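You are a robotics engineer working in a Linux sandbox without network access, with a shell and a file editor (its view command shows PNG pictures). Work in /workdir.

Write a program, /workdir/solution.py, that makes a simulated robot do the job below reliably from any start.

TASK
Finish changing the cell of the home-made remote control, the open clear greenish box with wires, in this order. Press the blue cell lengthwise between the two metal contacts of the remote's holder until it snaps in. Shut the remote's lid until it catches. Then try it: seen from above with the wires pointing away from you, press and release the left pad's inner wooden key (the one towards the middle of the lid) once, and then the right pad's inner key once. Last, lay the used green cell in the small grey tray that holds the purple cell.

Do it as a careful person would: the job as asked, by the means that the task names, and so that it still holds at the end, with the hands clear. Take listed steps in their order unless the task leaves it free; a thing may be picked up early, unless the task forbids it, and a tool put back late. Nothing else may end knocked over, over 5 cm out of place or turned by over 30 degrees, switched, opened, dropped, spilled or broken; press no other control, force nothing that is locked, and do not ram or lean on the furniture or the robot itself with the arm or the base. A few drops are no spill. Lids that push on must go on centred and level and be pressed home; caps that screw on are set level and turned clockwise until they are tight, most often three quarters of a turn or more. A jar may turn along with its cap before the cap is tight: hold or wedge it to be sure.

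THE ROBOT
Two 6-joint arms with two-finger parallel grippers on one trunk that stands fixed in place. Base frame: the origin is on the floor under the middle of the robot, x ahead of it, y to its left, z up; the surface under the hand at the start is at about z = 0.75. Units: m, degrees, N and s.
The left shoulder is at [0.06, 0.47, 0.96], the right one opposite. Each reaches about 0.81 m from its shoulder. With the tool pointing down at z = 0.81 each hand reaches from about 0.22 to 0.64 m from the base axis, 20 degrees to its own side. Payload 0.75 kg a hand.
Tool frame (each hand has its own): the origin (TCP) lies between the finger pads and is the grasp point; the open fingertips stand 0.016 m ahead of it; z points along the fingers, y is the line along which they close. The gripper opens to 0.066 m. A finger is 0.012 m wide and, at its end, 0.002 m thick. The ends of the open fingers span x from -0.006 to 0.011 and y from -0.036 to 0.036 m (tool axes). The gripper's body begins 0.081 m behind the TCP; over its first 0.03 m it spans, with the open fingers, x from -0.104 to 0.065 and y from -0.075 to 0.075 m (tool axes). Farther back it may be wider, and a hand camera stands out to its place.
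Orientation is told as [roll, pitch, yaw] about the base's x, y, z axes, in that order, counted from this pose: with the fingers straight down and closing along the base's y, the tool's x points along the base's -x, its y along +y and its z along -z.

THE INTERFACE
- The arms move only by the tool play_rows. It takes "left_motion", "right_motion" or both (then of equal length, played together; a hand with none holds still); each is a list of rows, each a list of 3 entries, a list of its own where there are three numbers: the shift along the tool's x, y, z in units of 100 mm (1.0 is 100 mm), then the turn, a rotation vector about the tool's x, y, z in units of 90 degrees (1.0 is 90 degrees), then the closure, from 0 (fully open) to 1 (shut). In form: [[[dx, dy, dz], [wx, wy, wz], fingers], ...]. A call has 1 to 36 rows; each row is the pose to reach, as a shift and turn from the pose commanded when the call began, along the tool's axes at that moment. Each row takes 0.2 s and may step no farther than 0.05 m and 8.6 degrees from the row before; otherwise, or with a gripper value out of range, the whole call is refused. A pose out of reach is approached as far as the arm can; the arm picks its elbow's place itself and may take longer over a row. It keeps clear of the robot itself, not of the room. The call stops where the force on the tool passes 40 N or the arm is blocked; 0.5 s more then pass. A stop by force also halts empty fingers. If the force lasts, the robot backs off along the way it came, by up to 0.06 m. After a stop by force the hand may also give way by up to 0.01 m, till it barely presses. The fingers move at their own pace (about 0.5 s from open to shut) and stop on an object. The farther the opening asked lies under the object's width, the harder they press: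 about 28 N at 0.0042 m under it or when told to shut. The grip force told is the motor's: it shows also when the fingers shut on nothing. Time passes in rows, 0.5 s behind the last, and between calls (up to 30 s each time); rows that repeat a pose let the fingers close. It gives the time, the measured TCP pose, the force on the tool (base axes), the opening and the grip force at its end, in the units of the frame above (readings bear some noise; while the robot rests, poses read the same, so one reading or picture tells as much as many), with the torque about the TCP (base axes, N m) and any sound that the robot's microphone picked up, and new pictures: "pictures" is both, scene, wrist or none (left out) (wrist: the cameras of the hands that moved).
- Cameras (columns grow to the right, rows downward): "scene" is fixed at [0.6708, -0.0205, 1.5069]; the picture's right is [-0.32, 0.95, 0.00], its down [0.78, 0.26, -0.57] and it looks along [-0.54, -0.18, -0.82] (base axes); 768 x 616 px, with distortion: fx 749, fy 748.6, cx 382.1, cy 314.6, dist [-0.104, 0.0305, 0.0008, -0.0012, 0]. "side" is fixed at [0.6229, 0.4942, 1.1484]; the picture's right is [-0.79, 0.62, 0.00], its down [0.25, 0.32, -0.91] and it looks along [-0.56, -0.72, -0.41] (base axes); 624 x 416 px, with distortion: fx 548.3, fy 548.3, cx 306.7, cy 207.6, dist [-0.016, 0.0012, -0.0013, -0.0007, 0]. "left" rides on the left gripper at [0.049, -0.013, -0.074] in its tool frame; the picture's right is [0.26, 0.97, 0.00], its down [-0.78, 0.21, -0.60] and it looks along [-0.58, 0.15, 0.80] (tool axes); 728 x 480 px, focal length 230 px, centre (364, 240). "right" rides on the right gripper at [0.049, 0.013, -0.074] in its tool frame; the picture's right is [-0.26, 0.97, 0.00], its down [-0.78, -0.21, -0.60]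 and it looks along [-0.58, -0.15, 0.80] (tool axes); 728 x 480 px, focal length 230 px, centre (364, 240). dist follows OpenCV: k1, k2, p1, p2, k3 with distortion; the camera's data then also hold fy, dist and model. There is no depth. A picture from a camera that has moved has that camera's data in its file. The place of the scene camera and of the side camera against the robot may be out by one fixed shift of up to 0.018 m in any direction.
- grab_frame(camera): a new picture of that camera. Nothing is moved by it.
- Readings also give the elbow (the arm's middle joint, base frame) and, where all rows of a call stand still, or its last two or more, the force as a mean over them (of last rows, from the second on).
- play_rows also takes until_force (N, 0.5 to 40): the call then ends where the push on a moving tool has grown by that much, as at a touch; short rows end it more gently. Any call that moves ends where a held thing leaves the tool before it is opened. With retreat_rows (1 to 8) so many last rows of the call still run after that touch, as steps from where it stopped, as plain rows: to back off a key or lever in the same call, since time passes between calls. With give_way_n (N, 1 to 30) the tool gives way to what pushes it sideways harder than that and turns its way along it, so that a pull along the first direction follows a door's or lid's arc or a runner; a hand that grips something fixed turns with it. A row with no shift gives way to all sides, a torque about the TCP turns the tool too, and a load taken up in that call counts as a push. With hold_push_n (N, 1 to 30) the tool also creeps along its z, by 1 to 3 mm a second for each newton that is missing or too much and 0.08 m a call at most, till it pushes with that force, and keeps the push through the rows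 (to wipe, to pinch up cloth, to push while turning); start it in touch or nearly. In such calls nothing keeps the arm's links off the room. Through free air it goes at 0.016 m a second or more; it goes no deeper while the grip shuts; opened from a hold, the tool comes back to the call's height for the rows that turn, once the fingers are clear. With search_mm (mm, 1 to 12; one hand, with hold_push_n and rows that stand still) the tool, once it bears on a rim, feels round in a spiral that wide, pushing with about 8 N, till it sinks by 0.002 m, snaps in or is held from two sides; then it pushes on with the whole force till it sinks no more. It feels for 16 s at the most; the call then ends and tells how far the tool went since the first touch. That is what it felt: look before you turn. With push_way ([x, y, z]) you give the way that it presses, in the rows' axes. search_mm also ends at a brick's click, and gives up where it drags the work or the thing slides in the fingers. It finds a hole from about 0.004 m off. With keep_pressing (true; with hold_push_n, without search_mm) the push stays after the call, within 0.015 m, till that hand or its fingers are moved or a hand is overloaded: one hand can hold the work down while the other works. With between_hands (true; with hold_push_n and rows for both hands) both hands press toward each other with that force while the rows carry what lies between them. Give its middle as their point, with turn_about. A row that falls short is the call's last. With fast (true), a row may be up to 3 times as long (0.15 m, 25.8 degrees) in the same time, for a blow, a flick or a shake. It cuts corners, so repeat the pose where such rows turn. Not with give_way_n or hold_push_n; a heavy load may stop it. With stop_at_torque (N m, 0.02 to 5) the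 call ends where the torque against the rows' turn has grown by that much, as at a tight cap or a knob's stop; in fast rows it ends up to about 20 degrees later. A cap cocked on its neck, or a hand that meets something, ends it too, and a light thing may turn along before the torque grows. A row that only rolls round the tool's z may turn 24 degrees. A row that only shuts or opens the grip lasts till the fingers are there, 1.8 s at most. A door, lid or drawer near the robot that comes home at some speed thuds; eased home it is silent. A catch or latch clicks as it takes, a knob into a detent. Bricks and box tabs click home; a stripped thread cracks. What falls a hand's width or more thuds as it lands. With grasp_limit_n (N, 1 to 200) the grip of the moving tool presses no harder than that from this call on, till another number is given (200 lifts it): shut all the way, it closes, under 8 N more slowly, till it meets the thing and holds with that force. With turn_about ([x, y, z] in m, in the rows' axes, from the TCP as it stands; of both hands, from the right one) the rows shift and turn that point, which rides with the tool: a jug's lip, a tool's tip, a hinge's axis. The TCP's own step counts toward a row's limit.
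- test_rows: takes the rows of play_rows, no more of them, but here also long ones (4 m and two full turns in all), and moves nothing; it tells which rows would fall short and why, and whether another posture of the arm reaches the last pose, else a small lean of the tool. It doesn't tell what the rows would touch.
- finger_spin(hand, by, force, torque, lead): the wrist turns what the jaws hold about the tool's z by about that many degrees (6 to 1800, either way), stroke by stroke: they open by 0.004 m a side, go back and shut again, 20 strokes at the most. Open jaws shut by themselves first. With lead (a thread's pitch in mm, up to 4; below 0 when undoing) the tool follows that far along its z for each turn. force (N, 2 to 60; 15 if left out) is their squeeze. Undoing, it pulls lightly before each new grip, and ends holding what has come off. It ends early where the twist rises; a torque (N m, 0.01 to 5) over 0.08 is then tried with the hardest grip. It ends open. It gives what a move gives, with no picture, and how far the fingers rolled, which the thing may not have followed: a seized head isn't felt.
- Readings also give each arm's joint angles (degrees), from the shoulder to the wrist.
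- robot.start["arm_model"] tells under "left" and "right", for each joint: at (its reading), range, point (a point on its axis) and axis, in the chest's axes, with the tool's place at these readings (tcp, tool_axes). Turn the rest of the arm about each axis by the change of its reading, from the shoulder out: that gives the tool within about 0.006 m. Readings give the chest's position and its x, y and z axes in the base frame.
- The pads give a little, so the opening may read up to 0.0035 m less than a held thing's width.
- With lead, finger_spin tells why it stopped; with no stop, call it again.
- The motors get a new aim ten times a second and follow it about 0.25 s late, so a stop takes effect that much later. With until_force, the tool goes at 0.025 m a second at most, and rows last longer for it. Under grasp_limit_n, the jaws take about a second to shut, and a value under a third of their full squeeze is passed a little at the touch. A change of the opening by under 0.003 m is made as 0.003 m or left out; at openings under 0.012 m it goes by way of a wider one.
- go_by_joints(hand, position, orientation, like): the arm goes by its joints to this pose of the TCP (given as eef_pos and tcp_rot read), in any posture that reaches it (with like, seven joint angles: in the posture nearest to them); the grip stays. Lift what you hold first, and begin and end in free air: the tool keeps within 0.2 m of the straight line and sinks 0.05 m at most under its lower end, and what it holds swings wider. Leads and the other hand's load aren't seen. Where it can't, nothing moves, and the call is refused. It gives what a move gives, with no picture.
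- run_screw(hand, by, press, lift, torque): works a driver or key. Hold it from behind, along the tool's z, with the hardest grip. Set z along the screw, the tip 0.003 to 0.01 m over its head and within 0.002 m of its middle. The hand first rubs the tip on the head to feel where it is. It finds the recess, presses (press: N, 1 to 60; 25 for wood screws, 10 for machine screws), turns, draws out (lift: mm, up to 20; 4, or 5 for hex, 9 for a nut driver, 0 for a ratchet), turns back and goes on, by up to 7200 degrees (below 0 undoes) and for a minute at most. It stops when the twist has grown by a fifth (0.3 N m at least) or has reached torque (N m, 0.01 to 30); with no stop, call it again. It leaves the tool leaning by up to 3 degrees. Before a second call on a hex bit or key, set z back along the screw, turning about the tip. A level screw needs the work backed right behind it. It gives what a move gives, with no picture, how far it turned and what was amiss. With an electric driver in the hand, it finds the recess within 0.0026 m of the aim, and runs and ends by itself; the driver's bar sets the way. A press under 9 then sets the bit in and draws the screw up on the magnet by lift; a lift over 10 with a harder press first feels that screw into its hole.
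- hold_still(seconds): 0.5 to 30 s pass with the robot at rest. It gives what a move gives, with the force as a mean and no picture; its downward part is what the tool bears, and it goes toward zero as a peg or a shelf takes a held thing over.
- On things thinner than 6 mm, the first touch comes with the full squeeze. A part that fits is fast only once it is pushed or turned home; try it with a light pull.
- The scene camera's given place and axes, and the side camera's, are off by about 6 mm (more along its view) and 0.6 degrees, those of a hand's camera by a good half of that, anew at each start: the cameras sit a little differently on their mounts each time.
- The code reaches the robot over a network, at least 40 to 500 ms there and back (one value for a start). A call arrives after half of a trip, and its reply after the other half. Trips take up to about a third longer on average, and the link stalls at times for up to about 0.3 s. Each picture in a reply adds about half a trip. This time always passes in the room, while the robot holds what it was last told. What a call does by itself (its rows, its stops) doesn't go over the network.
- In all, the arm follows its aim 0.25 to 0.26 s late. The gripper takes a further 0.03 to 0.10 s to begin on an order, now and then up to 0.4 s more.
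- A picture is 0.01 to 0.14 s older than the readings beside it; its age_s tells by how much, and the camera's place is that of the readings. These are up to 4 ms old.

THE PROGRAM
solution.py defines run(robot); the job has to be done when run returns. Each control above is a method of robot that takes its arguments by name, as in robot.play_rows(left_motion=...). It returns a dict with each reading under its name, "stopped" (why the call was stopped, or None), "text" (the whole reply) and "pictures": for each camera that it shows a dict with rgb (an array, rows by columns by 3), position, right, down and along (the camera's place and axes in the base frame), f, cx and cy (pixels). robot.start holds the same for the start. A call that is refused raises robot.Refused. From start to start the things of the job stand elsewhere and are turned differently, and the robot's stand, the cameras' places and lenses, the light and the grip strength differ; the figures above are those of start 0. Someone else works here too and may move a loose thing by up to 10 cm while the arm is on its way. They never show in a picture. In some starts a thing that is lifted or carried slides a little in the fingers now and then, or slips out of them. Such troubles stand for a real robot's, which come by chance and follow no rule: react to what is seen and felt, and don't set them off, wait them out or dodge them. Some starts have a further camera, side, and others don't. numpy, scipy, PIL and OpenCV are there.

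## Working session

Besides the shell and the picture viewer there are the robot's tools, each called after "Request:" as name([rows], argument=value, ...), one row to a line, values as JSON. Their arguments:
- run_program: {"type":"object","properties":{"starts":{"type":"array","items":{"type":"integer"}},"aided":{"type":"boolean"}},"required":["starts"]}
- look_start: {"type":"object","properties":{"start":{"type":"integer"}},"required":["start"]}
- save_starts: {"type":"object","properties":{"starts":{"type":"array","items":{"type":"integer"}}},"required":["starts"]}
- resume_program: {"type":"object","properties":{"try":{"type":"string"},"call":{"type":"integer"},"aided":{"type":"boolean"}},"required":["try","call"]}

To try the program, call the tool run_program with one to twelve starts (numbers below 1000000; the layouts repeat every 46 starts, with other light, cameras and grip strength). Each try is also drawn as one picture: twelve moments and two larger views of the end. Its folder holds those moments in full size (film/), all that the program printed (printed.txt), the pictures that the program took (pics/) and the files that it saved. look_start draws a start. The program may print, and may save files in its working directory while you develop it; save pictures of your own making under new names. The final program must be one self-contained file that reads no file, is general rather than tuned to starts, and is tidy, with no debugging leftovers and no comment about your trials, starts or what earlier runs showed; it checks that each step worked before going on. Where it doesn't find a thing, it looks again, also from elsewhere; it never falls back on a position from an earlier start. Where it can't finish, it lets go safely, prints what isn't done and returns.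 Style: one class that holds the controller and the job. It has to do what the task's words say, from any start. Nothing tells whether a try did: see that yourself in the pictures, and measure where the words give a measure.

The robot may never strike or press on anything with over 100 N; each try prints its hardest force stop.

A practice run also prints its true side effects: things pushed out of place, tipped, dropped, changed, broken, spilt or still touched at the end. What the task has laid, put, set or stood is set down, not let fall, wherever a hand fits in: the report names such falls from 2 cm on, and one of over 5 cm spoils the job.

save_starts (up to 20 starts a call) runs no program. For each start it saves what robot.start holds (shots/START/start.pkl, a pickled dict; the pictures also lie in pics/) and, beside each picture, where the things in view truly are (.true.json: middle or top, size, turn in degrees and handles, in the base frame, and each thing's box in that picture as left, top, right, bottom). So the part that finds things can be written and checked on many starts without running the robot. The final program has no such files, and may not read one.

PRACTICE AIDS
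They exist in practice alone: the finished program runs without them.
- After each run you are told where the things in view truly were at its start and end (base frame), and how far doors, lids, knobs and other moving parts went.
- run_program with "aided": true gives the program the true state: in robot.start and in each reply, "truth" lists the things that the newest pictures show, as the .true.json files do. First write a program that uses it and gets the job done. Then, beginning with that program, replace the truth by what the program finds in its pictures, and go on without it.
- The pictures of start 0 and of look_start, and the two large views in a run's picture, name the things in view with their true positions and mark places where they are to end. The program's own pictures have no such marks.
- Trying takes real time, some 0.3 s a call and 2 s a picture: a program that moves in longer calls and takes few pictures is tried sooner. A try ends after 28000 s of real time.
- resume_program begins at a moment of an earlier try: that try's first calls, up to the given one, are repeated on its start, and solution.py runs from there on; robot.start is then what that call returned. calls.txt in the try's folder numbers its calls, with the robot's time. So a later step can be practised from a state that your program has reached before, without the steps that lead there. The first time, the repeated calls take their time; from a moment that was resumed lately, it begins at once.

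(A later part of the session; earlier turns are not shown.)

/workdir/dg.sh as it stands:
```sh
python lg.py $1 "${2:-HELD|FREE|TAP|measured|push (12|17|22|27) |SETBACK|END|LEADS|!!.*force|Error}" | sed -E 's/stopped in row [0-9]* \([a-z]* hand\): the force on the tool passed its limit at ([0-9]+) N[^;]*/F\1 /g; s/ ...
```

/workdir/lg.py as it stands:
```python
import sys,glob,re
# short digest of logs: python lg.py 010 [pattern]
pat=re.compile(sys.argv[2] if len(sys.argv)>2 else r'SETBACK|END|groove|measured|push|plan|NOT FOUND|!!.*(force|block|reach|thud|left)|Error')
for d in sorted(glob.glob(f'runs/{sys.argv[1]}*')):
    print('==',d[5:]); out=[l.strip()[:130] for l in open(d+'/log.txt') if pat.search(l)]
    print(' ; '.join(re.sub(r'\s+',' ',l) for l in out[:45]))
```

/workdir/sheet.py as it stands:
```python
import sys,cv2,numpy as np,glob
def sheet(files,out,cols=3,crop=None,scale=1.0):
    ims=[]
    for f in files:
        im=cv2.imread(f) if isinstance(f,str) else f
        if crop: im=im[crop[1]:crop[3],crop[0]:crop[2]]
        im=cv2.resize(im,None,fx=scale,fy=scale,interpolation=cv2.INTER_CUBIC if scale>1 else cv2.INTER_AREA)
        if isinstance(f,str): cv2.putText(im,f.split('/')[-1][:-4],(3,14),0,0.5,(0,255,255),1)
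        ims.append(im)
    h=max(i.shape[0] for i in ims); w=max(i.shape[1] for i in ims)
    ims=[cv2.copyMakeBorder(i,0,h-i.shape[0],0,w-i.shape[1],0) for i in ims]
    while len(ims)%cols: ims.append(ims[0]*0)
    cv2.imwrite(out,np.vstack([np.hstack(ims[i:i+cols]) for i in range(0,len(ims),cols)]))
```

Request:
run_program(starts=[46,47,48,49,50,51,52,53,54,55], aided=true)

```text
start 46: the program ran to its end; ended at 275 s after 164 calls; force stops 0; side effects: none; picture: runs/048_start46/film.png
truly, at the start (base frame, m): remote control middle [0.376, -0.056, 0.76], turned -71.0 degrees; remote control lid middle [0.318, -0.076, 0.792], turned to 120.2 degrees (shut 0.0, open 125.0); left pad inner key middle [0.305, -0.062, 0.795], slid to -0.0 (shut 0.0, open 0.002); right pad inner key middle [0.318, -0.1, 0.797], slid to -0.0 (shut 0.0, open 0.002); lithium cell middle [0.243, -0.008, 0.757], turned -6.0 degrees; cell tray top [0.34, 0.1, 0.753], turned -90.0 degrees; right pad forward key middle [0.316, -0.115, 0.809], slid to -0.0 (shut 0.0, open 0.002); right pad outer key middle [0.326, -0.124, 0.796], slid to -0.0 (shut 0.0, open 0.002); left pad forward key middle [0.294, -0.052, 0.808], slid to -0.0 (shut 0.0, open 0.002); left pad outer key middle [0.295, -0.036, 0.797], slid to -0.0 (shut 0.0, open 0.002); lithium cell middle [0.3, -0.17, 0.757], turned -90.0 degrees; right pad reverse key middle [0.328, -0.109, 0.785], slid to -0.0 (shut 0.0, open 0.002); wire snippet middle [0.41, -0.38, 0.751], turned -70.0 degrees; spare motor middle [0.385, -0.41, 0.758], turned -30.0 degrees; left pad reverse key middle [0.306, -0.047, 0.785], slid to -0.0 (shut 0.0, open 0.002); near gear motor flag middle [0.433, -0.14, 0.755],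 turned to 0.0 degrees (shut 0.0, open 360.0)
truly, at the end (base frame, m): remote control middle [0.379, -0.061, 0.76], turned -71.0 degrees; remote control lid middle [0.378, -0.061, 0.77], turned to -0.0 degrees (shut 0.0, open 125.0); left pad inner key middle [0.378, -0.042, 0.775], slid to -0.0 (shut 0.0, open 0.002); right pad inner key middle [0.393, -0.08, 0.775], slid to -0.0 (shut 0.0, open 0.002); lithium cell middle [0.339, 0.099, 0.761], turned 90.0 degrees; cell tray top [0.34, 0.1, 0.753], turned -90.0 degrees; spare motor middle [0.385, -0.41, 0.758], turned -30.0 degrees; wire snippet middle [0.365, -0.469, 0.751], turned -20.0 degrees; spare motor middle [0.39, -0.51, 0.758], turned -110.0 degrees; wire snippet middle [0.41, -0.38, 0.751], turned -70.0 degrees; solder coil middle [0.44, -0.44, 0.754], turned -90.0 degrees; craft stick offcut middle [0.375, 0.302, 0.751], turned 10.0 degrees; cardboard plate middle [0.45, 0.39, 0.751], turned -86.0 degrees; craft stick middle [0.44, 0.266, 0.751], turned -82.0 degrees; brass tip cleaner middle [0.525, -0.415, 0.761], turned -90.0 degrees; craft stick middle [0.454, 0.239, 0.751], turned -87.0 degrees
truly, parts that move: remote control lid turns from 0 (shut) to 125 (open) degrees: 120.2 at the start, -0 to 122.2 on the way, -0 at the end; left pad inner key slides from 0 (shut) to 2 (open) mm: -0 at the start, -0 to 1.5 on the way, -0 at the end; right pad inner key slides from 0 (shut) to 2 (open) mm: -0 at the start, -0 to 1.5 on the way, -0 at the end; right pad forward key slides from 0 (shut) to 2 (open) mm: -0 at the start, -0 to -0 on the way, -0 at the end; right pad outer key slides from 0 (shut) to 2 (open) mm: -0 at the start, -0 to -0 on the way, -0 at the end; left pad forward key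 slides from 0 (shut) to 2 (open) mm: -0 at the start, -0 to -0 on the way, -0 at the end; left pad outer key slides from 0 (shut) to 2 (open) mm: -0 at the start, -0 to -0 on the way, -0 at the end; right pad reverse key slides from 0 (shut) to 2 (open) mm: -0 at the start, -0 to -0 on the way, -0 at the end
The job is done.

start 47: the program ran to its end; ended at 337 s after 187 calls; force stops 0; side effects: none; picture: runs/048_start47/film.png
truly, at the start (base frame, m): remote control middle [0.603, 0.1, 0.76], turned -55.0 degrees; remote control lid middle [0.552, 0.066, 0.792], turned to 120.2 degrees (shut 0.0, open 125.0); left pad inner key middle [0.536, 0.076, 0.795], slid to -0.0 (shut 0.0, open 0.002); right pad inner key middle [0.559, 0.043, 0.797], slid to -0.0 (shut 0.0, open 0.002); lithium cell middle [0.371, 0.071, 0.757], turned 175.0 degrees; cell tray top [0.44, 0.15, 0.753], turned -90.0 degrees; lithium cell middle [0.4, -0.12, 0.757], turned -90.0 degrees; cell tray middle [0.44, 0.15, 0.757], turned -90.0 degrees; lithium cell middle [0.464, 0.15, 0.761], turned -89.0 degrees; left pad outer key middle [0.52, 0.099, 0.797], slid to -0.0 (shut 0.0, open 0.002); left pad forward key middle [0.522, 0.083, 0.808], slid to -0.0 (shut 0.0, open 0.002); left pad reverse key middle [0.533, 0.091, 0.785], slid to -0.0 (shut 0.0, open 0.002); right pad forward key middle [0.56, 0.028, 0.809], slid to -0.0 (shut 0.0, open 0.002); craft stick offcut middle [0.475, 0.352, 0.751], turned 10.0 degrees; craft stick middle [0.54, 0.235, 0.751], turned -87.0 degrees; craft stick middle [0.547, 0.262, 0.751], turned -80.0 degrees
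truly, at the end (base frame, m): remote control middle [0.597, 0.11, 0.76], turned -57.0 degrees; remote control lid middle [0.595, 0.11, 0.77], turned to -0.0 degrees (shut 0.0, open 125.0); left pad inner key middle [0.591, 0.128, 0.775], slid to -0.0 (shut 0.0, open 0.002); right pad inner key middle [0.615, 0.096, 0.775], slid to -0.0 (shut 0.0, open 0.002); lithium cell middle [0.439, 0.149, 0.761], turned 90.0 degrees; cell tray top [0.44, 0.15, 0.753], turned -90.0 degrees; craft stick offcut middle [0.475, 0.352, 0.751], turned 10.0 degrees; spare motor middle [0.485, -0.36, 0.758], turned -30.0 degrees; spare motor middle [0.49, -0.46, 0.758], turned -110.0 degrees; craft stick offcut middle [0.475, 0.55, 0.751], turned -18.0 degrees; solder coil middle [0.54, -0.39, 0.754], turned -90.0 degrees; cardboard plate middle [0.55, 0.44, 0.751], turned -86.0 degrees; craft stick middle [0.54, 0.316, 0.751], turned -82.0 degrees; pliers middle [0.505, -0.632, 0.756], turned -78.0 degrees; craft stick middle [0.554, 0.289, 0.751], turned -87.0 degrees; craft stick middle [0.547, 0.262, 0.751], turned -80.0 degrees
truly, parts that move: remote control lid turns from 0 (shut) to 125 (open) degrees: 120.2 at the start, -0 to 122.2 on the way, -0 at the end; left pad inner key slides from 0 (shut) to 2 (open) mm: -0 at the start, -0 to 1.5 on the way, -0 at the end; right pad inner key slides from 0 (shut) to 2 (open) mm: -0 at the start, -0 to 1.5 on the way, -0 at the end; left pad outer key slides from 0 (shut) to 2 (open) mm: -0 at the start, -0 to -0 on the way, -0 at the end; left pad forward key slides from 0 (shut) to 2 (open) mm: -0 at the start, -0 to -0 on the way, -0 at the end; left pad reverse key slides from 0 (shut) to 2 (open) mm: -0 at the start, -0 to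 -0 on the way, -0 at the end; right pad forward key slides from 0 (shut) to 2 (open) mm: -0 at the start, -0 to -0 on the way, -0 at the end; right pad outer key slides from 0 (shut) to 2 (open) mm: -0 at the start, -0 to -0 on the way, -0 at the end
Setback: the green cell is not where it was.
The job is done.

start 48: the program ran to its end; ended at 263 s after 192 calls; force stops 0; side effects: none; picture: runs/048_start48/film.png
truly, at the start (base frame, m): remote control middle [0.515, 0.109, 0.76], turned 143.0 degrees; remote control lid middle [0.552, 0.157, 0.792], turned to 120.2 degrees (shut 0.0, open 125.0); left pad inner key middle [0.571, 0.153, 0.795], slid to -0.0 (shut 0.0, open 0.002); right pad inner key middle [0.539, 0.178, 0.797], slid to -0.0 (shut 0.0, open 0.002); lithium cell middle [0.3, 0.096, 0.757], turned -161.0 degrees; cell tray top [0.39, 0.15, 0.753], turned -90.0 degrees; lithium cell middle [0.35, -0.12, 0.757], turned -90.0 degrees; green and black wire middle [0.389, 0.024, 0.753]; blue and red wire middle [0.388, 0.025, 0.753]; right pad forward key middle [0.533, 0.191, 0.809], slid to -0.0 (shut 0.0, open 0.002); right pad outer key middle [0.519, 0.193, 0.796], slid to -0.0 (shut 0.0, open 0.002); far gear motor middle [0.429, 0.047, 0.755], turned -46.0 degrees; right pad reverse key middle [0.525, 0.179, 0.785], slid to -0.0 (shut 0.0, open 0.002); far small motor middle [0.45, 0.042, 0.758], turned -38.0 degrees; far small motor flag middle [0.453, 0.046, 0.758], turned to 0.0 degrees (shut 0.0, open 360.0); far gear motor flag middle [0.445, 0.063, 0.755], turned to -0.0 degrees (shut 0.0, open 360.0)
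truly, at the end (base frame, m): remote control middle [0.508, 0.118, 0.76], turned 145.0 degrees; remote control lid middle [0.51, 0.119, 0.77], turned to -0.0 degrees (shut 0.0, open 125.0); left pad inner key middle [0.52, 0.104, 0.775], slid to -0.0 (shut 0.0, open 0.002); right pad inner key middle [0.486, 0.126, 0.775], slid to -0.0 (shut 0.0, open 0.002); lithium cell middle [0.39, 0.146, 0.761], turned 90.0 degrees; cell tray top [0.389, 0.15, 0.753], turned -90.0 degrees; spare motor middle [0.44, -0.46, 0.758], turned -110.0 degrees; craft stick offcut middle [0.425, 0.352, 0.751], turned 10.0 degrees; spare motor middle [0.435, -0.36, 0.758], turned -30.0 degrees; craft stick offcut middle [0.425, 0.55, 0.751], turned -18.0 degrees; solder coil middle [0.49, -0.39, 0.754], turned -90.0 degrees; cardboard plate middle [0.5, 0.44, 0.751], turned -86.0 degrees; craft stick middle [0.49, 0.316, 0.751], turned -82.0 degrees; craft stick middle [0.504, 0.289, 0.751], turned -87.0 degrees; pliers middle [0.455, -0.632, 0.756], turned -78.0 degrees; craft stick middle [0.497, 0.262, 0.751], turned -80.0 degrees
truly, parts that move: remote control lid turns from 0 (shut) to 125 (open) degrees: 120.2 at the start, -0 to 122.3 on the way, -0 at the end; left pad inner key slides from 0 (shut) to 2 (open) mm: -0 at the start, -0 to 1.5 on the way, -0 at the end; right pad inner key slides from 0 (shut) to 2 (open) mm: -0 at the start, -0 to 1.5 on the way, -0 at the end; right pad forward key slides from 0 (shut) to 2 (open) mm: -0 at the start, -0 to -0 on the way, -0 at the end; right pad outer key slides from 0 (shut) to 2 (open) mm: -0 at the start, -0 to -0 on the way, -0 at the end; right pad reverse key slides from 0 (shut) to 2 (open) mm: -0 at the start, -0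 to -0 on the way, -0 at the end; far small motor flag turns from 0 (shut) to 360 (open) degrees: 0 at the start, 0 to 44167 on the way, 44167 at the end; far gear motor flag turns from 0 (shut) to 360 (open) degrees: -0 at the start, -0 to -0 on the way, -0 at the end
The job is done.

start 49: the program ran to its end; ended at 277 s after 213 calls; force stops 0; side effects: none; picture: runs/048_start49/film.png
truly, at the start (base frame, m): remote control middle [0.568, 0.149, 0.762], turned 6.0 degrees; remote control lid middle [0.574, 0.085, 0.789], turned to 122.0 degrees (shut 0.0, open 125.0); left pad inner key middle [0.557, 0.076, 0.792], slid to -0.0 (shut 0.0, open 0.002); right pad inner key middle [0.597, 0.079, 0.793], slid to -0.0 (shut 0.0, open 0.002); lithium cell middle [0.308, 0.162, 0.757], turned -49.0 degrees; cell tray top [0.39, 0.2, 0.753], turned -90.0 degrees; lithium cell middle [0.35, -0.07, 0.757], turned -90.0 degrees; lithium cell middle [0.414, 0.2, 0.761], turned -89.0 degrees; cell tray middle [0.39, 0.2, 0.757], turned -90.0 degrees; craft stick middle [0.49, 0.285, 0.751], turned -87.0 degrees; craft stick middle [0.497, 0.312, 0.751], turned -80.0 degrees; craft stick offcut middle [0.425, 0.402, 0.751], turned 10.0 degrees; craft stick middle [0.504, 0.339, 0.751], turned -87.0 degrees; left pad outer key middle [0.529, 0.072, 0.793], slid to -0.0 (shut 0.0, open 0.002); craft stick middle [0.49, 0.366, 0.751], turned -82.0 degrees; far small motor middle [0.554, 0.255, 0.758], turned -169.0 degrees
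truly, at the end (base frame, m): remote control middle [0.554, 0.155, 0.761], turned 0.0 degrees; remote control lid middle [0.553, 0.153, 0.772], turned to -0.0 degrees (shut 0.0, open 125.0); left pad inner key middle [0.535, 0.16, 0.777], slid to -0.0 (shut 0.0, open 0.002); right pad inner key middle [0.576, 0.161, 0.777], slid to -0.0 (shut 0.0, open 0.002); lithium cell middle [0.39, 0.198, 0.761], turned 90.0 degrees; cell tray top [0.391, 0.2, 0.753], turned -90.0 degrees; craft stick offcut middle [0.425, 0.402, 0.751], turned 10.0 degrees; spare motor middle [0.44, -0.41, 0.758], turned -110.0 degrees; spare motor middle [0.435, -0.31, 0.758], turned -30.0 degrees; craft stick middle [0.49, 0.366, 0.751], turned -82.0 degrees; solder coil middle [0.49, -0.34, 0.754], turned -90.0 degrees; pliers middle [0.455, -0.582, 0.756], turned -78.0 degrees; cardboard plate middle [0.5, 0.49, 0.751], turned -86.0 degrees; craft stick middle [0.504, 0.339, 0.751], turned -87.0 degrees; craft stick offcut middle [0.425, 0.6, 0.751], turned -18.0 degrees; craft stick middle [0.497, 0.312, 0.751], turned -80.0 degrees
truly, parts that move: remote control lid turns from 0 (shut) to 125 (open) degrees: 122 at the start, -0 to 125 on the way, -0 at the end; left pad inner key slides from 0 (shut) to 2 (open) mm: -0 at the start, -0 to 1.5 on the way, -0 at the end; right pad inner key slides from 0 (shut) to 2 (open) mm: -0 at the start, -0 to 1.5 on the way, -0 at the end; left pad outer key slides from 0 (shut) to 2 (open) mm: -0 at the start, -0 to -0 on the way, -0 at the end; left pad forward key slides from 0 (shut) to 2 (open) mm: -0 at the start, -0 to -0 on the way, -0 at the end; far small motor flag turns from 0 (shut) to 360 (open) degrees: -0 at the start, -0 to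 64434.1 on the way, 64434.1 at the end; left pad reverse key slides from 0 (shut) to 2 (open) mm: -0 at the start, -0 to -0 on the way, -0 at the end; right pad forward key slides from 0 (shut) to 2 (open) mm: -0 at the start, -0 to -0 on the way, -0 at the end
Setback: the blue cell lies askew on the holder.
The job is done.

start 50: the program ran to its end; ended at 232 s after 170 calls; force stops 0; side effects: none; picture: runs/048_start50/film.png
truly, at the start (base frame, m): remote control middle [0.34, -0.123, 0.76], turned 101.0 degrees; remote control lid middle [0.4, -0.111, 0.792], turned to 120.2 degrees (shut 0.0, open 125.0); left pad inner key middle [0.411, -0.127, 0.795], slid to -0.0 (shut 0.0, open 0.002); right pad inner key middle [0.404, -0.087, 0.797], slid to -0.0 (shut 0.0, open 0.002); lithium cell middle [0.247, 0.02, 0.757], turned -177.0 degrees; cell tray top [0.34, 0.05, 0.753], turned -90.0 degrees; spare motor middle [0.385, -0.46, 0.758], turned -30.0 degrees; right pad forward key middle [0.408, -0.073, 0.809], slid to -0.0 (shut 0.0, open 0.002); right pad outer key middle [0.399, -0.063, 0.796], slid to -0.0 (shut 0.0, open 0.002); lithium cell middle [0.364, 0.05, 0.761], turned -89.0 degrees; solder coil middle [0.44, -0.49, 0.754], turned -90.0 degrees; cell tray middle [0.34, 0.05, 0.757], turned -90.0 degrees; brass tip cleaner middle [0.525, -0.465, 0.761], turned -90.0 degrees; right pad reverse key middle [0.395, -0.077, 0.785], slid to -0.0 (shut 0.0, open 0.002); wire snippet middle [0.365, -0.519, 0.751], turned -20.0 degrees; near gear motor flag middle [0.295, -0.032, 0.755], turned to 0.0 degrees (shut 0.0, open 360.0)
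truly, at the end (base frame, m): remote control middle [0.335, -0.127, 0.76], turned 101.0 degrees; remote control lid middle [0.336, -0.128, 0.77], turned to -0.0 degrees (shut 0.0, open 125.0); left pad inner key middle [0.333, -0.147, 0.775], slid to -0.0 (shut 0.0, open 0.002); right pad inner key middle [0.324, -0.107, 0.775], slid to -0.0 (shut 0.0, open 0.002); lithium cell middle [0.339, 0.054, 0.761], turned -89.0 degrees; cell tray top [0.335, 0.05, 0.753], turned -89.0 degrees; spare motor middle [0.385, -0.46, 0.758], turned -30.0 degrees; craft stick offcut middle [0.375, 0.45, 0.751], turned -18.0 degrees; solder coil middle [0.44, -0.49, 0.754], turned -90.0 degrees; spare motor middle [0.39, -0.56, 0.758], turned -110.0 degrees; cardboard plate middle [0.45, 0.34, 0.751], turned -86.0 degrees; cardboard plate middle [0.45, 0.52, 0.751], turned -97.0 degrees; craft stick offcut middle [0.375, 0.252, 0.751], turned 10.0 degrees; brass tip cleaner middle [0.525, -0.465, 0.761], turned -90.0 degrees; left pad outer key middle [0.337, -0.174, 0.775], slid to -0.0 (shut 0.0, open 0.002); craft stick offcut middle [0.525, 0.435, 0.751], turned -75.0 degrees
truly, parts that move: remote control lid turns from 0 (shut) to 125 (open) degrees: 120.2 at the start, -0 to 121.6 on the way, -0 at the end; left pad inner key slides from 0 (shut) to 2 (open) mm: -0 at the start, -0 to 1.5 on the way, -0 at the end; right pad inner key slides from 0 (shut) to 2 (open) mm: -0 at the start, -0 to 1.5 on the way, -0 at the end; right pad forward key slides from 0 (shut) to 2 (open) mm: -0 at the start, -0 to -0 on the way, -0 at the end; right pad outer key slides from 0 (shut) to 2 (open) mm: -0 at the start, -0 to -0 on the way, -0 at the end; right pad reverse key slides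 from 0 (shut) to 2 (open) mm: -0 at the start, -0 to -0 on the way, -0 at the end; near gear motor flag turns from 0 (shut) to 360 (open) degrees: 0 at the start, 0 to 0 on the way, 0 at the end; test button slides from 0 (shut) to 2 (open) mm: -0 at the start, -0 to -0 on the way, -0 at the end
The job is done.

start 51: the program ran to its end; ended at 271 s after 159 calls; force stops 0; side effects: none; picture: runs/048_start51/film.png
truly, at the start (base frame, m): remote control middle [0.401, -0.044, 0.76], turned -139.0 degrees; remote control lid middle [0.361, 0.003, 0.792], turned to 120.2 degrees (shut 0.0, open 125.0); left pad inner key middle [0.369, 0.02, 0.795], slid to -0.0 (shut 0.0, open 0.002); right pad inner key middle [0.338, -0.006, 0.797], slid to -0.0 (shut 0.0, open 0.002); lithium cell middle [0.291, 0.015, 0.757], turned 98.0 degrees; cell tray top [0.39, 0.1, 0.753], turned -90.0 degrees; right pad forward key middle [0.324, -0.009, 0.809], slid to -0.0 (shut 0.0, open 0.002); right pad outer key middle [0.32, -0.023, 0.796], slid to -0.0 (shut 0.0, open 0.002); near gear motor flag middle [0.343, -0.128, 0.755], turned to 0.0 degrees (shut 0.0, open 360.0); lithium cell middle [0.35, -0.17, 0.757], turned -90.0 degrees; near gear motor middle [0.363, -0.139, 0.755], turned 62.0 degrees; right pad reverse key middle [0.334, -0.019, 0.785], slid to -0.0 (shut 0.0, open 0.002); near small motor middle [0.375, -0.122, 0.758], turned 44.0 degrees; near small motor flag middle [0.372, -0.119, 0.758], turned to -0.0 degrees (shut 0.0, open 360.0); left pad forward key middle [0.375, 0.034, 0.808], slid to -0.0 (shut 0.0, open 0.002); far gear motor flag middle [0.431, -0.122, 0.755], turned to -0.0 degrees (shut 0.0, open 360.0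)
truly, at the end (base frame, m): remote control middle [0.404, -0.051, 0.76], turned -138.0 degrees; remote control lid middle [0.404, -0.049, 0.77], turned to -0.0 degrees (shut 0.0, open 125.0); left pad inner key middle [0.421, -0.042, 0.775], slid to -0.0 (shut 0.0, open 0.002); right pad inner key middle [0.392, -0.071, 0.775], slid to -0.0 (shut 0.0, open 0.002); lithium cell middle [0.39, 0.099, 0.761], turned -90.0 degrees; cell tray top [0.39, 0.1, 0.753], turned -90.0 degrees; spare motor middle [0.435, -0.41, 0.758], turned -30.0 degrees; craft stick offcut middle [0.425, 0.5, 0.751], turned -18.0 degrees; spare motor middle [0.44, -0.51, 0.758], turned -110.0 degrees; craft stick offcut middle [0.425, 0.302, 0.751], turned 10.0 degrees; solder coil middle [0.49, -0.44, 0.754], turned -90.0 degrees; cardboard plate middle [0.5, 0.39, 0.751], turned -86.0 degrees; craft stick middle [0.49, 0.266, 0.751], turned -82.0 degrees; cardboard plate middle [0.5, 0.57, 0.751], turned -97.0 degrees; brass tip cleaner middle [0.575, -0.415, 0.761], turned -90.0 degrees; craft stick middle [0.504, 0.239, 0.751], turned -87.0 degrees
truly, parts that move: remote control lid turns from 0 (shut) to 125 (open) degrees: 120.2 at the start, -0 to 122.5 on the way, -0 at the end; left pad inner key slides from 0 (shut) to 2 (open) mm: -0 at the start, -0 to 1.5 on the way, -0 at the end; right pad inner key slides from 0 (shut) to 2 (open) mm: -0 at the start, -0 to 1.5 on the way, -0 at the end; right pad forward key slides from 0 (shut) to 2 (open) mm: -0 at the start, -0 to -0 on the way, -0 at the end; right pad outer key slides from 0 (shut) to 2 (open) mm: -0 at the start, -0 to -0 on the way, -0 at the end; near gear motor flag turns from 0 (shut) to 360 (open) degrees: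 0 at the start, 0 to 0 on the way, 0 at the end; right pad reverse key slides from 0 (shut) to 2 (open) mm: -0 at the start, -0 to -0 on the way, -0 at the end; near small motor flag turns from 0 (shut) to 360 (open) degrees: -0 at the start, -0 to 57873.9 on the way, 57873.9 at the end
The job is done.

start 52: the program ran to its end; ended at 541 s after 370 calls; force stops 0; side effects: cell blue tipped; picture: runs/048_start52/film.png
truly, at the start (base frame, m): remote control middle [0.567, 0.044, 0.76], turned -4.0 degrees; remote control lid middle [0.562, -0.017, 0.792], turned to 120.2 degrees (shut 0.0, open 125.0); left pad inner key middle [0.544, -0.024, 0.795], slid to -0.0 (shut 0.0, open 0.002); right pad inner key middle [0.584, -0.027, 0.797], slid to -0.0 (shut 0.0, open 0.002); lithium cell middle [0.299, 0.008, 0.757], turned -3.0 degrees; cell tray top [0.39, 0.1, 0.753], turned -90.0 degrees; lithium cell middle [0.35, -0.17, 0.757], turned -90.0 degrees; lithium cell middle [0.414, 0.1, 0.761], turned -89.0 degrees; cell tray middle [0.39, 0.1, 0.757], turned -90.0 degrees; left pad forward key middle [0.53, -0.03, 0.808], slid to -0.0 (shut 0.0, open 0.002); left pad outer key middle [0.516, -0.022, 0.797], slid to -0.0 (shut 0.0, open 0.002); craft stick middle [0.49, 0.185, 0.751], turned -87.0 degrees; craft stick middle [0.497, 0.212, 0.751], turned -80.0 degrees; craft stick offcut middle [0.425, 0.302, 0.751], turned 10.0 degrees; craft stick middle [0.504, 0.239, 0.751], turned -87.0 degrees; craft stick middle [0.49, 0.266, 0.751], turned -82.0 degrees
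truly, at the end (base frame, m): remote control middle [0.591, 0.044, 0.761], turned 31.0 degrees; remote control lid middle [0.623, -0.011, 0.791], turned to 124.9 degrees (shut 0.0, open 125.0); left pad inner key middle [0.612, -0.027, 0.793], slid to -0.0 (shut 0.0, open 0.002); right pad inner key middle [0.647, -0.007, 0.796], slid to -0.0 (shut 0.0, open 0.002); lithium cell middle [0.299, 0.008, 0.757], turned -3.0 degrees; cell tray top [0.39, 0.1, 0.753], turned -90.0 degrees; spare motor middle [0.435, -0.41, 0.758], turned -30.0 degrees; craft stick offcut middle [0.425, 0.5, 0.751], turned -18.0 degrees; spare motor middle [0.44, -0.51, 0.758], turned -110.0 degrees; craft stick offcut middle [0.425, 0.302, 0.751], turned 10.0 degrees; solder coil middle [0.49, -0.44, 0.754], turned -90.0 degrees; cardboard plate middle [0.5, 0.39, 0.751], turned -86.0 degrees; craft stick middle [0.49, 0.266, 0.751], turned -82.0 degrees; cardboard plate middle [0.5, 0.57, 0.751], turned -97.0 degrees; brass tip cleaner middle [0.575, -0.415, 0.761], turned -90.0 degrees; craft stick middle [0.504, 0.239, 0.751], turned -87.0 degrees
truly, parts that move: remote control lid turns from 0 (shut) to 125 (open) degrees: 120.2 at the start, 120.2 to 125 on the way, 124.9 at the end; left pad inner key slides from 0 (shut) to 2 (open) mm: -0 at the start, -0 to -0 on the way, -0 at the end; right pad inner key slides from 0 (shut) to 2 (open) mm: -0 at the start, -0 to -0 on the way, -0 at the end; left pad forward key slides from 0 (shut) to 2 (open) mm: -0 at the start, -0 to -0 on the way, -0 at the end; left pad outer key slides from 0 (shut) to 2 (open) mm: -0 at the start, -0 to -0 on the way, -0 at the end; left pad reverse key slides from 0 (shut) to 2 (open) mm: -0 at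 the start, -0 to -0 on the way, -0 at the end; right pad forward key slides from 0 (shut) to 2 (open) mm: -0 at the start, -0 to -0 on the way, -0 at the end; right pad outer key slides from 0 (shut) to 2 (open) mm: -0 at the start, -0 to -0 on the way, -0 at the end
Setback: the blue cell is not where it was.
Setback: the blue cell lies askew on the holder.
Setback: the left arm was stopped (stopped in row 6 (left hand): the held thing left the tool; the commanded pose is now the measured one).
Setback: the remote has moved out of reach for this grip.
Setback: the remote is not where it was.
Setback: the blue cell lies askew on the holder.
Setback: the blue cell has moved.
Setback: the hand did not settle at the remote.
Setback: the hand did not settle at the remote.
Not done: press the blue cell into the holder; shut the lid; press the left pad's inner key; press the right pad's inner key; lay the green cell in the tray.

start 53: the program ran to its end; ended at 378 s after 224 calls; force stops 0; side effects: none; picture: runs/048_start53/film.png
truly, at the start (base frame, m): remote control middle [0.512, 0.024, 0.76], turned 102.0 degrees; remote control lid middle [0.572, 0.037, 0.792], turned to 120.2 degrees (shut 0.0, open 125.0); left pad inner key middle [0.583, 0.021, 0.795], slid to -0.0 (shut 0.0, open 0.002); right pad inner key middle [0.575, 0.061, 0.797], slid to -0.0 (shut 0.0, open 0.002); lithium cell middle [0.324, 0.022, 0.757], turned 74.0 degrees; cell tray top [0.39, 0.05, 0.753], turned -90.0 degrees; lithium cell middle [0.35, -0.22, 0.757], turned -90.0 degrees; blue and red wire middle [0.399, 0.057, 0.768]; green and black wire middle [0.401, 0.057, 0.769]; cell tray middle [0.39, 0.05, 0.757], turned -90.0 degrees; lithium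 cell middle [0.414, 0.05, 0.761], turned -89.0 degrees; blue and red wire middle [0.546, -0.084, 0.753]; green and black wire middle [0.548, -0.085, 0.753]; far gear motor flag middle [0.563, -0.121, 0.755], turned to -0.0 degrees (shut 0.0, open 360.0); far small motor flag middle [0.57, -0.104, 0.758], turned to 0.0 degrees (shut 0.0, open 360.0); far small motor middle [0.575, -0.104, 0.758], turned 94.0 degrees
truly, at the end (base frame, m): remote control middle [0.464, -0.003, 0.76], turned 111.0 degrees; remote control lid middle [0.466, -0.003, 0.77], turned to -0.0 degrees (shut 0.0, open 125.0); left pad inner key middle [0.466, -0.022, 0.775], slid to -0.0 (shut 0.0, open 0.002); right pad inner key middle [0.45, 0.015, 0.775], slid to -0.0 (shut 0.0, open 0.002); lithium cell middle [0.378, 0.047, 0.761], turned -96.0 degrees; cell tray top [0.38, 0.048, 0.753], turned -96.0 degrees; craft stick offcut middle [0.425, 0.45, 0.751], turned -18.0 degrees; spare motor middle [0.435, -0.46, 0.758], turned -30.0 degrees; spare motor middle [0.44, -0.56, 0.758], turned -110.0 degrees; solder coil middle [0.49, -0.49, 0.754], turned -90.0 degrees; craft stick offcut middle [0.425, 0.252, 0.751], turned 10.0 degrees; cardboard plate middle [0.5, 0.34, 0.751], turned -86.0 degrees; cardboard plate middle [0.5, 0.52, 0.751], turned -97.0 degrees; brass tip cleaner middle [0.575, -0.465, 0.761], turned -90.0 degrees; craft stick offcut middle [0.575, 0.435, 0.751], turned -75.0 degrees; craft stick middle [0.49, 0.216, 0.751], turned -82.0 degrees
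truly, parts that move: remote control lid turns from 0 (shut) to 125 (open) degrees: 120.2 at the start, -0 to 122.8 on the way, -0 at the end; left pad inner key slides from 0 (shut) to 2 (open) mm: -0 at the start, -0 to 1.5 on the way, -0 at the end; right pad inner key slides from 0 (shut) to 2 (open) mm: -0 at the start, -0 to 1.5 on the way, -0 at the end; far gear motor flag turns from 0 (shut) to 360 (open) degrees: -0 at the start, -0 to -0 on the way, -0 at the end; far small motor flag turns from 0 (shut) to 360 (open) degrees: 0 at the start, 0 to 0 on the way, 0 at the end; test button slides from 0 (shut) to 2 (open) mm: -0 at the start, -0 to -0 on the way, -0 at the end; left pad forward key slides from 0 (shut) to 2 (open) mm: -0 at the start, -0 to -0 on the way, -0 at the end; right pad forward key slides from 0 (shut) to 2 (open) mm: -0 at the start, -0 to -0 on the way, -0 at the end
The job is done.

start 54: the program ran to its end; ended at 269 s after 173 calls; force stops 0; side effects: none; picture: runs/048_start54/film.png
truly, at the start (base frame, m): remote control middle [0.373, -0.103, 0.76], turned -18.0 degrees; remote control lid middle [0.354, -0.161, 0.792], turned to 120.2 degrees (shut 0.0, open 125.0); left pad inner key middle [0.334, -0.163, 0.795], slid to -0.0 (shut 0.0, open 0.002); right pad inner key middle [0.373, -0.176, 0.797], slid to -0.0 (shut 0.0, open 0.002); lithium cell middle [0.28, -0.049, 0.757], turned -52.0 degrees; cell tray top [0.34, 0.05, 0.753], turned -90.0 degrees; lithium cell middle [0.364, 0.05, 0.761], turned -89.0 degrees; right pad forward key middle [0.383, -0.187, 0.809], slid to -0.0 (shut 0.0, open 0.002); cell tray middle [0.34, 0.05, 0.757], turned -90.0 degrees; left pad forward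 key middle [0.319, -0.166, 0.808], slid to -0.0 (shut 0.0, open 0.002); right pad outer key middle [0.396, -0.184, 0.796], slid to -0.0 (shut 0.0, open 0.002); far small motor middle [0.414, -0.02, 0.758], turned 160.0 degrees; far small motor flag middle [0.412, -0.024, 0.758], turned to -0.0 degrees (shut 0.0, open 360.0); far gear motor middle [0.435, -0.017, 0.755], turned 152.0 degrees; green and black wire middle [0.44, -0.01, 0.754]; blue and red wire middle [0.441, -0.008, 0.753]
truly, at the end (base frame, m): remote control middle [0.371, -0.089, 0.76], turned -18.0 degrees; remote control lid middle [0.369, -0.09, 0.77], turned to -0.0 degrees (shut 0.0, open 125.0); left pad inner key middle [0.355, -0.078, 0.775], slid to -0.0 (shut 0.0, open 0.002); right pad inner key middle [0.394, -0.089, 0.775], slid to -0.0 (shut 0.0, open 0.002); lithium cell middle [0.338, 0.051, 0.761], turned -91.0 degrees; cell tray top [0.34, 0.05, 0.753], turned -90.0 degrees; spare motor middle [0.385, -0.46, 0.758], turned -30.0 degrees; craft stick offcut middle [0.375, 0.45, 0.751], turned -18.0 degrees; solder coil middle [0.44, -0.49, 0.754], turned -90.0 degrees; spare motor middle [0.39, -0.56, 0.758], turned -110.0 degrees; cardboard plate middle [0.45, 0.34, 0.751], turned -86.0 degrees; cardboard plate middle [0.45, 0.52, 0.751], turned -97.0 degrees; craft stick offcut middle [0.375, 0.252, 0.751], turned 10.0 degrees; brass tip cleaner middle [0.525, -0.465, 0.761], turned -90.0 degrees; craft stick offcut middle [0.525, 0.435, 0.751], turned -75.0 degrees; craft stick middle [0.44, 0.216, 0.751], turned -82.0 degrees
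truly, parts that move: remote control lid turns from 0 (shut) to 125 (open) degrees: 120.2 at the start, -0 to 121.6 on the way, -0 at the end; left pad inner key slides from 0 (shut) to 2 (open) mm: -0 at the start, -0 to 1.5 on the way, -0 at the end; right pad inner key slides from 0 (shut) to 2 (open) mm: -0 at the start, -0 to 1.5 on the way, -0 at the end; right pad forward key slides from 0 (shut) to 2 (open) mm: -0 at the start, -0 to -0 on the way, -0 at the end; left pad forward key slides from 0 (shut) to 2 (open) mm: -0 at the start, -0 to -0 on the way, -0 at the end; right pad outer key slides from 0 (shut) to 2 (open) mm: -0 at the start, -0 to -0 on the way, -0 at the end; far small motor flag turns from 0 (shut) to 360 (open) degrees: -0 at the start, -0.1 to 43888.3 on the way, 43888.3 at the end; right pad reverse key slides from 0 (shut) to 2 (open) mm: -0 at the start, -0 to -0 on the way, -0 at the end
The job is done.

start 55: the program ran to its end; ended at 455 s after 240 calls; force stops 0; side effects: none; picture: runs/048_start55/film.png
truly, at the start (base frame, m): remote control middle [0.496, 0.001, 0.76], turned 97.0 degrees; remote control lid middle [0.557, 0.007, 0.792], turned to 120.3 degrees (shut 0.0, open 125.0); left pad inner key middle [0.567, -0.01, 0.795], slid to -0.0 (shut 0.0, open 0.002); right pad inner key middle [0.562, 0.031, 0.797], slid to -0.0 (shut 0.0, open 0.002); lithium cell middle [0.27, -0.059, 0.757], turned 41.0 degrees; cell tray top [0.34, 0.05, 0.753], turned -90.0 degrees; craft stick middle [0.44, 0.135, 0.751], turned -87.0 degrees; craft stick middle [0.447, 0.162, 0.751], turned -80.0 degrees; blue and red wire middle [0.388, 0.054, 0.762]; craft stick middle [0.454, 0.189, 0.751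], turned -87.0 degrees; near gear motor middle [0.439, 0.085, 0.755], turned -62.0 degrees; green and black wire middle [0.39, 0.054, 0.761]; craft stick middle [0.44, 0.216, 0.751], turned -82.0 degrees; near gear motor flag middle [0.459, 0.095, 0.755], turned to 0.0 degrees (shut 0.0, open 360.0); lithium cell middle [0.364, 0.05, 0.761], turned -89.0 degrees; near small motor middle [0.445, 0.065, 0.758], turned -80.0 degrees
truly, at the end (base frame, m): remote control middle [0.505, 0.003, 0.76], turned 85.0 degrees; remote control lid middle [0.506, 0.002, 0.77], turned to -0.0 degrees (shut 0.0, open 125.0); left pad inner key middle [0.498, -0.015, 0.775], slid to -0.0 (shut 0.0, open 0.002); right pad inner key middle [0.5, 0.026, 0.775], slid to -0.0 (shut 0.0, open 0.002); lithium cell middle [0.34, 0.049, 0.761], turned 91.0 degrees; cell tray top [0.34, 0.047, 0.753], turned -88.0 degrees; craft stick offcut middle [0.375, 0.45, 0.751], turned -18.0 degrees; spare motor middle [0.385, -0.46, 0.758], turned -30.0 degrees; spare motor shaft middle [0.394, -0.444, 0.758], turned to -0.0 degrees (shut 0.0, open 360.0); wire snippet middle [0.41, -0.43, 0.751], turned -70.0 degrees; solder coil middle [0.44, -0.49, 0.754], turned -90.0 degrees; spare motor middle [0.39, -0.56, 0.758], turned -110.0 degrees; cardboard plate middle [0.45, 0.34, 0.751], turned -86.0 degrees; cardboard plate middle [0.45, 0.52, 0.751], turned -97.0 degrees; craft stick offcut middle [0.375, 0.252, 0.751], turned 10.0 degrees; brass tip cleaner middle [0.525, -0.465, 0.761], turned -90.0 degrees
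truly, parts that move: remote control lid turns from 0 (shut) to 125 (open) degrees: 120.3 at the start, -0 to 124.3 on the way, -0 at the end; left pad inner key slides from 0 (shut) to 2 (open) mm: -0 at the start, -0 to 1.5 on the way, -0 at the end; right pad inner key slides from 0 (shut) to 2 (open) mm: -0 at the start, -0 to 1.5 on the way, -0 at the end; near gear motor flag turns from 0 (shut) to 360 (open) degrees: 0 at the start, 0 to 0 on the way, 0 at the end; glue gun switch turns from -13 (shut) to 13 (open) degrees: -13 at the start, -13 to -13 on the way, -13 at the end; far gear motor flag turns from 0 (shut) to 360 (open) degrees: -0 at the start, -0 to -0 on the way, -0 at the end; far small motor flag turns from 0 (shut) to 360 (open) degrees: -6 at the start, -6 to 54425.9 on the way, 54425.9 at the end; test button slides from 0 (shut) to 2 (open) mm: -0 at the start, -0 to -0 on the way, -0 at the end
Setback: the remote has moved.
Setback: the remote is not where it was.
Setback: the remote has moved.
Setback: the remote is not where it was.
Setback: the remote has moved.
Setback: the remote is not where it was.
The job is done.
```

```bash
cd /workdir; ./dg.sh 048 'TAP|push|END|!!.*force|Error' 400 | sed 's/SETBACK//g; s/gap//g'; ./dg.sh 048_start52 | cut -c1-1500;  ./dg.sh 048_start49 | cut -c1-900
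```

```text
== 048_start46
push 12 'snap' L4 ; push 10 'click' L4 ; TAP [2, 0] L18 F15 29 ; TAP [2, 0] L18 F16 29 ; END 274.4 284 64
== 048_start47
push 12 'snap' L23 ; push 10 'click' L25 ; TAP [2, 0] L19 F23 29 ; TAP [2, 0] L30 F22 29 ;  251.2 ('the green cell is not where it was') ; END 336.4 348 74
== 048_start48
push 12 'snap' L4 ; push 10 'click' L9 ; TAP [2, 0] L19 F24 29 ; TAP [2, 0] L19 F17 29 ; END 263.2 299 74
== 048_start49
 86.4 ('the blue cell lies askew on the holder') ; push 12 'snap' L8 ; push 10 'click' L12 ; TAP [2, 0] L20 F21 24 ; TAP [2, 0] L22 F24 21 ; END 276.9 348 86
== 048_start50
push 12 'snap' L2 ; push 10 '' L17 ; push 16 'click' L7 ; TAP [2, 0] L22 F20 24 ; TAP [2, 0] L23 F16 21 ; END 232.0 277 66
== 048_start51
push 12 'snap' L3 ; push 10 'click' L12 ; TAP [2, 0] L21 F24 29 ; TAP [2, 0] L19 F20 29 ; END 271.0 291 63
== 048_start52
 84.5 ('the blue cell is not where it was') ;  152.1 ('the blue cell lies askew on the holder') ;  196.9 ('the left arm was stopped (stopped in row 6 (left hand): the held thing left the tool; the commanded po ;  269.6 ('the remote has moved out of reach for this grip') ;  291.0 ('the remote is not where it was') ;  362.2 ('the blue cell lies askew on the 
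== 048_start53
push 12 '' L15 ; push 17 'snap' L17 ; push 10 'click' L9 ; TAP [2, 0] L30 F21 21 ; TAP [2, 0] L22 F27 29 ; END 377.6 403 88
== 048_start54
push 12 'snap' L3 ; push 10 '' L12 ; push 16 'click' L3 ; TAP [2, 0] L20 F14 29 ; TAP [2, 0] L20 F17 29 ; END 269.2 294 67
== 048_start55
push 12 'snap' L23 ; push 10 'click' L19 ;  230.0 ('the remote has moved') ;  243.3 ('the remote is not where it was') ;  265.4 ('the remote has moved') ;  277.6 ('the remote is not where it was') ;  297.1 ('the remote has moved') ;  309.2 ('the remote is not where it was') ; TAP [2, 1] L22 F26 24 ; TAP [2, 0] L31 F20 21 ; END 455.2 464 90
== 048_start52
SETBACK 84.5 ('the blue cell is not where it was') ; -3.5 5.3,2.2,18.7 13d tip11 T5.5,18 ; -3.5 3.3,2.4,18.6 11d tip11 T4.2,18 ; -3.5 3.4,2.4,18.5 10d tip11 T4.1,18 ; -2.5 3.8,2.6,21.0 1d tip14 T4.1,20 ; FREE True -0.5 ; M0.97[-0.2 -21.7 15.2] [55.8 -0.5 13.2] ; SETBACK 152.1 ('the blue cell lies askew on the holder') ; M0.91[-0.3 -22. 14.5] [55.6 -0.4 13.9] ; !! 196.1 stopped in row 6 (left hand): the held thing left the tool; the commanded pose is now the measured one {'stopped in row 6 ; SETBACK 196.9 ('the left arm was stopped (stopped in row 6 (left hand): the held thing left the tool; the commanded po ; M0.92[-0.1 -21.9 13.2] [56. 1.4 11.9] ; FREE True 4.8 ; SETBACK 269.6 ('the remote has moved out of reach for this grip') ; SETBACK 291.0 ('the remote is not where it was') ; -3.5 3.0,1.0,17.5 13d tip9 T3.6,17 ; -3.5 3.2,0.7,16.8 12d tip9 T3.0,16 ; -2.5 3.8,1.7,20.8 1d tip13 T3.4,21 ; FREE True -0.2 ; M0.93[-0.2 -21.6 15.2] [55.9 0.9 12.6] ; SETBACK 362.2 ('the blue cell lies askew on the holder') ; M0.89[-0.7 -21.8 14.8] [55.6 1.7 13.8] ; SETBACK 415.1 ('the blue cell has moved') ; M0.91[-1. -21.6 15.1] [55.2 1.6 15.2] ; SETBACK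 474.7 ('the hand did not settle at the remote') ; M0.9[-1. -21.4 15.4] [55.6 0.9 13.8] ; SETBACK 532.6 ('the hand did not settle at the remote') ; 
== 048_start49
-3.5 0.2,0.1,23.4 11d tip11 T2.7,24 ; -3.5 -4.5,-0.2,22.7 10d tip11 T-1.4,23 ; -3.5 -4.1,0.4,22.2 9d tip10 T-1.5,22 ; -2.5 -5.5,1.3,22.9 1d tip11 T-2.8,23 ; FREE True -0.4 ; M0.95[-1. -22.6 14.8] [ 55.8 -0. -12.9] ; SETBACK 86.4 ('the blue cell lies askew on the holder') ; M0.97[-1.1 -22.6 14.9] [ 55.9 -0.1 -12.5] ; FREE True 0.1 ; -3.5 2.0,1.6,20.3 11d tip15 T3.6,22 ; -3.5 -2.3,0.9,20.1 10d tip15 T-0.4,21 ; -3.5 -3.1,0.2,19.4 9d tip14 T-2.0,20 ; -2.5 -1.5,0.1,15.0 1d tip11 T0.7,16 ; -2.5 -1.9,-0.1,16.2 0d tip12 T-0.8,17 ; FREE True -0.2 ; M0.93[-0.4 -22.3 14.3] [57.2 3.7 -1.3] ; push 12 'snap' L8 ; TAP [2, 0] L20 F21 gap24 ; TAP [2, 0] L22 F24 gap21 ; END 276.9 348 86
```

```bash
cd /workdir; awk '/press_lid/{f=1} f' runs/048_start55/log.txt | grep -vE "move|recover" | head -34 | cut -c1-150; grep -E "TAP|heard" runs/048_start55/log.txt | tail -6; awk '/try_key right/{f=1} f' runs/048_start55/log.txt | head -5 | cut -c1-150
```

```text
press_lid left 10 t=196/243
   45 left remote [0.42, 0.59] 1.0s d[-1.3  1.   3.3] tip[-0.  30.2 51.9] lid 14 rc [514  -8] 96
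   46 left remote [0.4, 0.58] 1.1s d[ 0.2  0.8 -1. ] tip[-2.5 24.7 45.1] lid 14 rc [514  -8] 96
   47 left remote [0.4, 0.56] 1.1s d[-0.4  0.1  0.2] tip[-1.6 25.6 31.6] lid 14 rc [514  -8] 96
  !! 211.3 None {'heard': 'click'}
   push 10 'click' lean 19
   48 left remote [0.68] 0.1s d[ 2.1 -0.8 -3.1] tip[ 2.3 26.1 51.4] lid 3 rc [514  -8] 96
try_key left t=213/265
   49 right remote [0.46, 0.58] 1.1s d[-0.3  0.9 -2.8] tip[-7.2 16.5 54.5] lid 3 rc [514  -8] 96
   50 right remote [0.4, 0.51] 1.1s d[0.6 0.7 0.8] tip[-4.8 13.9 32.6] lid 3 rc [514  -8] 96
   51 right remote [0.41, 0.61] 1.1s d[ 90.9 179.3   2.8] vs true[ 90.6 177.4   5.3] tip[-159.4 -141.2   -3.3] lid 3 rc [514  -8] 96
try_key left t=234/282
   52 left remote [0.04, 0.26] 1.0s NOT FOUND
SETBACK 243.3 RuntimeError('the remote is not where it was')
try_key left t=247/288
 inspect remote t=247/288
  survey remote t=247/288
   53 scene remote [0.94, 0.85] 0.8s at[514.3  -9.4 766.3] vs true[ 0.3 -1.4 16.3] lid 3 rc [514  -8] 96
   54 right remote [0.69] 0.1s d[ -1.1  -2.4 -15.6] tip[-15.7   4.7 103. ] lid 3 rc [514  -8] 96
   55 right remote [0.46, 0.57] 1.2s d[-0.1  1.3  1. ] tip[-7.5 13.2 53.6] lid 3 rc [514  -8] 96
   56 right remote [0.39, 0.51] 1.4s d[0.6 0.6 0.3] tip[-3.9 13.9 33.1] lid 3 rc [514  -8] 96
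   57 right remote [0.4, 0.65] 1.0s d[101.4 191.3  -1.7] vs true[101.1 189.4   0.2] tip[-170.5 -154.     0.1] lid 3 rc [514  -8] 96
try_key left t=270/307
   58 left remote [0.06, 0.12] 1.2s NOT FOUND
SETBACK 277.6 RuntimeError('the remote is not where it was')
try_key left t=282/314
 inspect remote t=282/314
  survey remote t=282/314
   59 scene remote [0.94, 0.85] 0.8s at[514.4  -9.4 766.4] vs true[ 0.4 -1.4 16.4] lid 3 rc [514  -8] 96
   60 right remote [0.68] 0.1s d[ -1.3  -2.5 -15.6] tip[-17.7   4.5 102.3] lid 3 rc [514  -8] 96
   61 right remote [0.47, 0.58] 1.0s d[-0.1  1.1  0.6] tip[-7.7 13.8 55. ] lid 3 rc [514  -8] 96
   62 right remote [0.39, 0.68] 1.0s d[104.1 194.1  -2. ] vs true[103.1 191.2  -0.6] tip[-172.3 -157.8    0.7] lid 3 rc [514  -8] 96
try_key left t=301/329
   63 left remote [0.05, 0.19] 1.1s NOT FOUND
  !! 211.3 None {'heard': 'click'}
  !! 333.9 None {'heard': 'click, click'}
  !! 335.1 None {'heard': 'click'}
   TAP [2, 1] lean 22 F26 gap24
  !! 348.2 None {'heard': 'click, click'}
   TAP [2, 0] lean 31 F20 gap21
try_key right t=335/358
     move right 336.8 2 err [ 0.  -0.8 -6.5] str 0.958 lean 16
     move right 341.8 19 err [-1.9  0.7 -2.5] str 0.890 lean 31
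   68 right remote [0.78] 0.1s d[0.8 0.1 0.3] tip[ 9.5  3.9 53.6] lid 3 rc [513  -9] 96
   69 right remote [0.78] 0.1s d[-0.1  0.5  0.3] tip[ 8.7  2.5 35.2] lid 3 rc [513  -9] 96
```

```bash
cd /workdir; python show.py 048_start55 44 48 49 51 66 70; awk '/try_key right/{f=1} f' runs/048_start55/log.txt | grep -E "remote \[" | cut -c1-150; grep -B8 "333.9" runs/048_start55/log.txt | cut -c1-150; grep LEADS runs/048_start55/log.txt
```

```text
   68 right remote [0.78] 0.1s d[0.8 0.1 0.3] tip[ 9.5  3.9 53.6] lid 3 rc [513  -9] 96
   69 right remote [0.78] 0.1s d[-0.1  0.5  0.3] tip[ 8.7  2.5 35.2] lid 3 rc [513  -9] 96
try_key left t=313/335
 inspect remote t=313/335
  survey remote t=313/335
     move left 316.1 11 err [ 0.2 -1.5  6.3] str 0.566 lean 0
   64 scene remote [0.94, 0.85] 0.8s at[514.3  -9.4 766.3] vs true[ 0.3 -1.4 16.3] lid 3 rc [514  -8] 96
   65 right remote [0.68] 0.1s d[ -1.2  -2.4 -15.5] tip[-16.6   5.  102.8] lid 3 rc [514  -8] 96
   66 right remote [0.48, 0.59] 1.1s d[-0.4  1.1  0.4] tip[-10.7  15.3  53.9] lid 3 rc [514  -8] 96
   67 right remote [0.42, 0.51] 1.1s d[0.1 0.9 1. ] tip[-8.8 14.  34.7] lid 3 rc [514  -8] 96
  !! 333.9 None {'heard': 'click, click'}
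   LEADS 11 [-48.7 -34. ] [-44.  32.]
   LEADS 17 [-27.   11.3] [-12.9  11.3]
```

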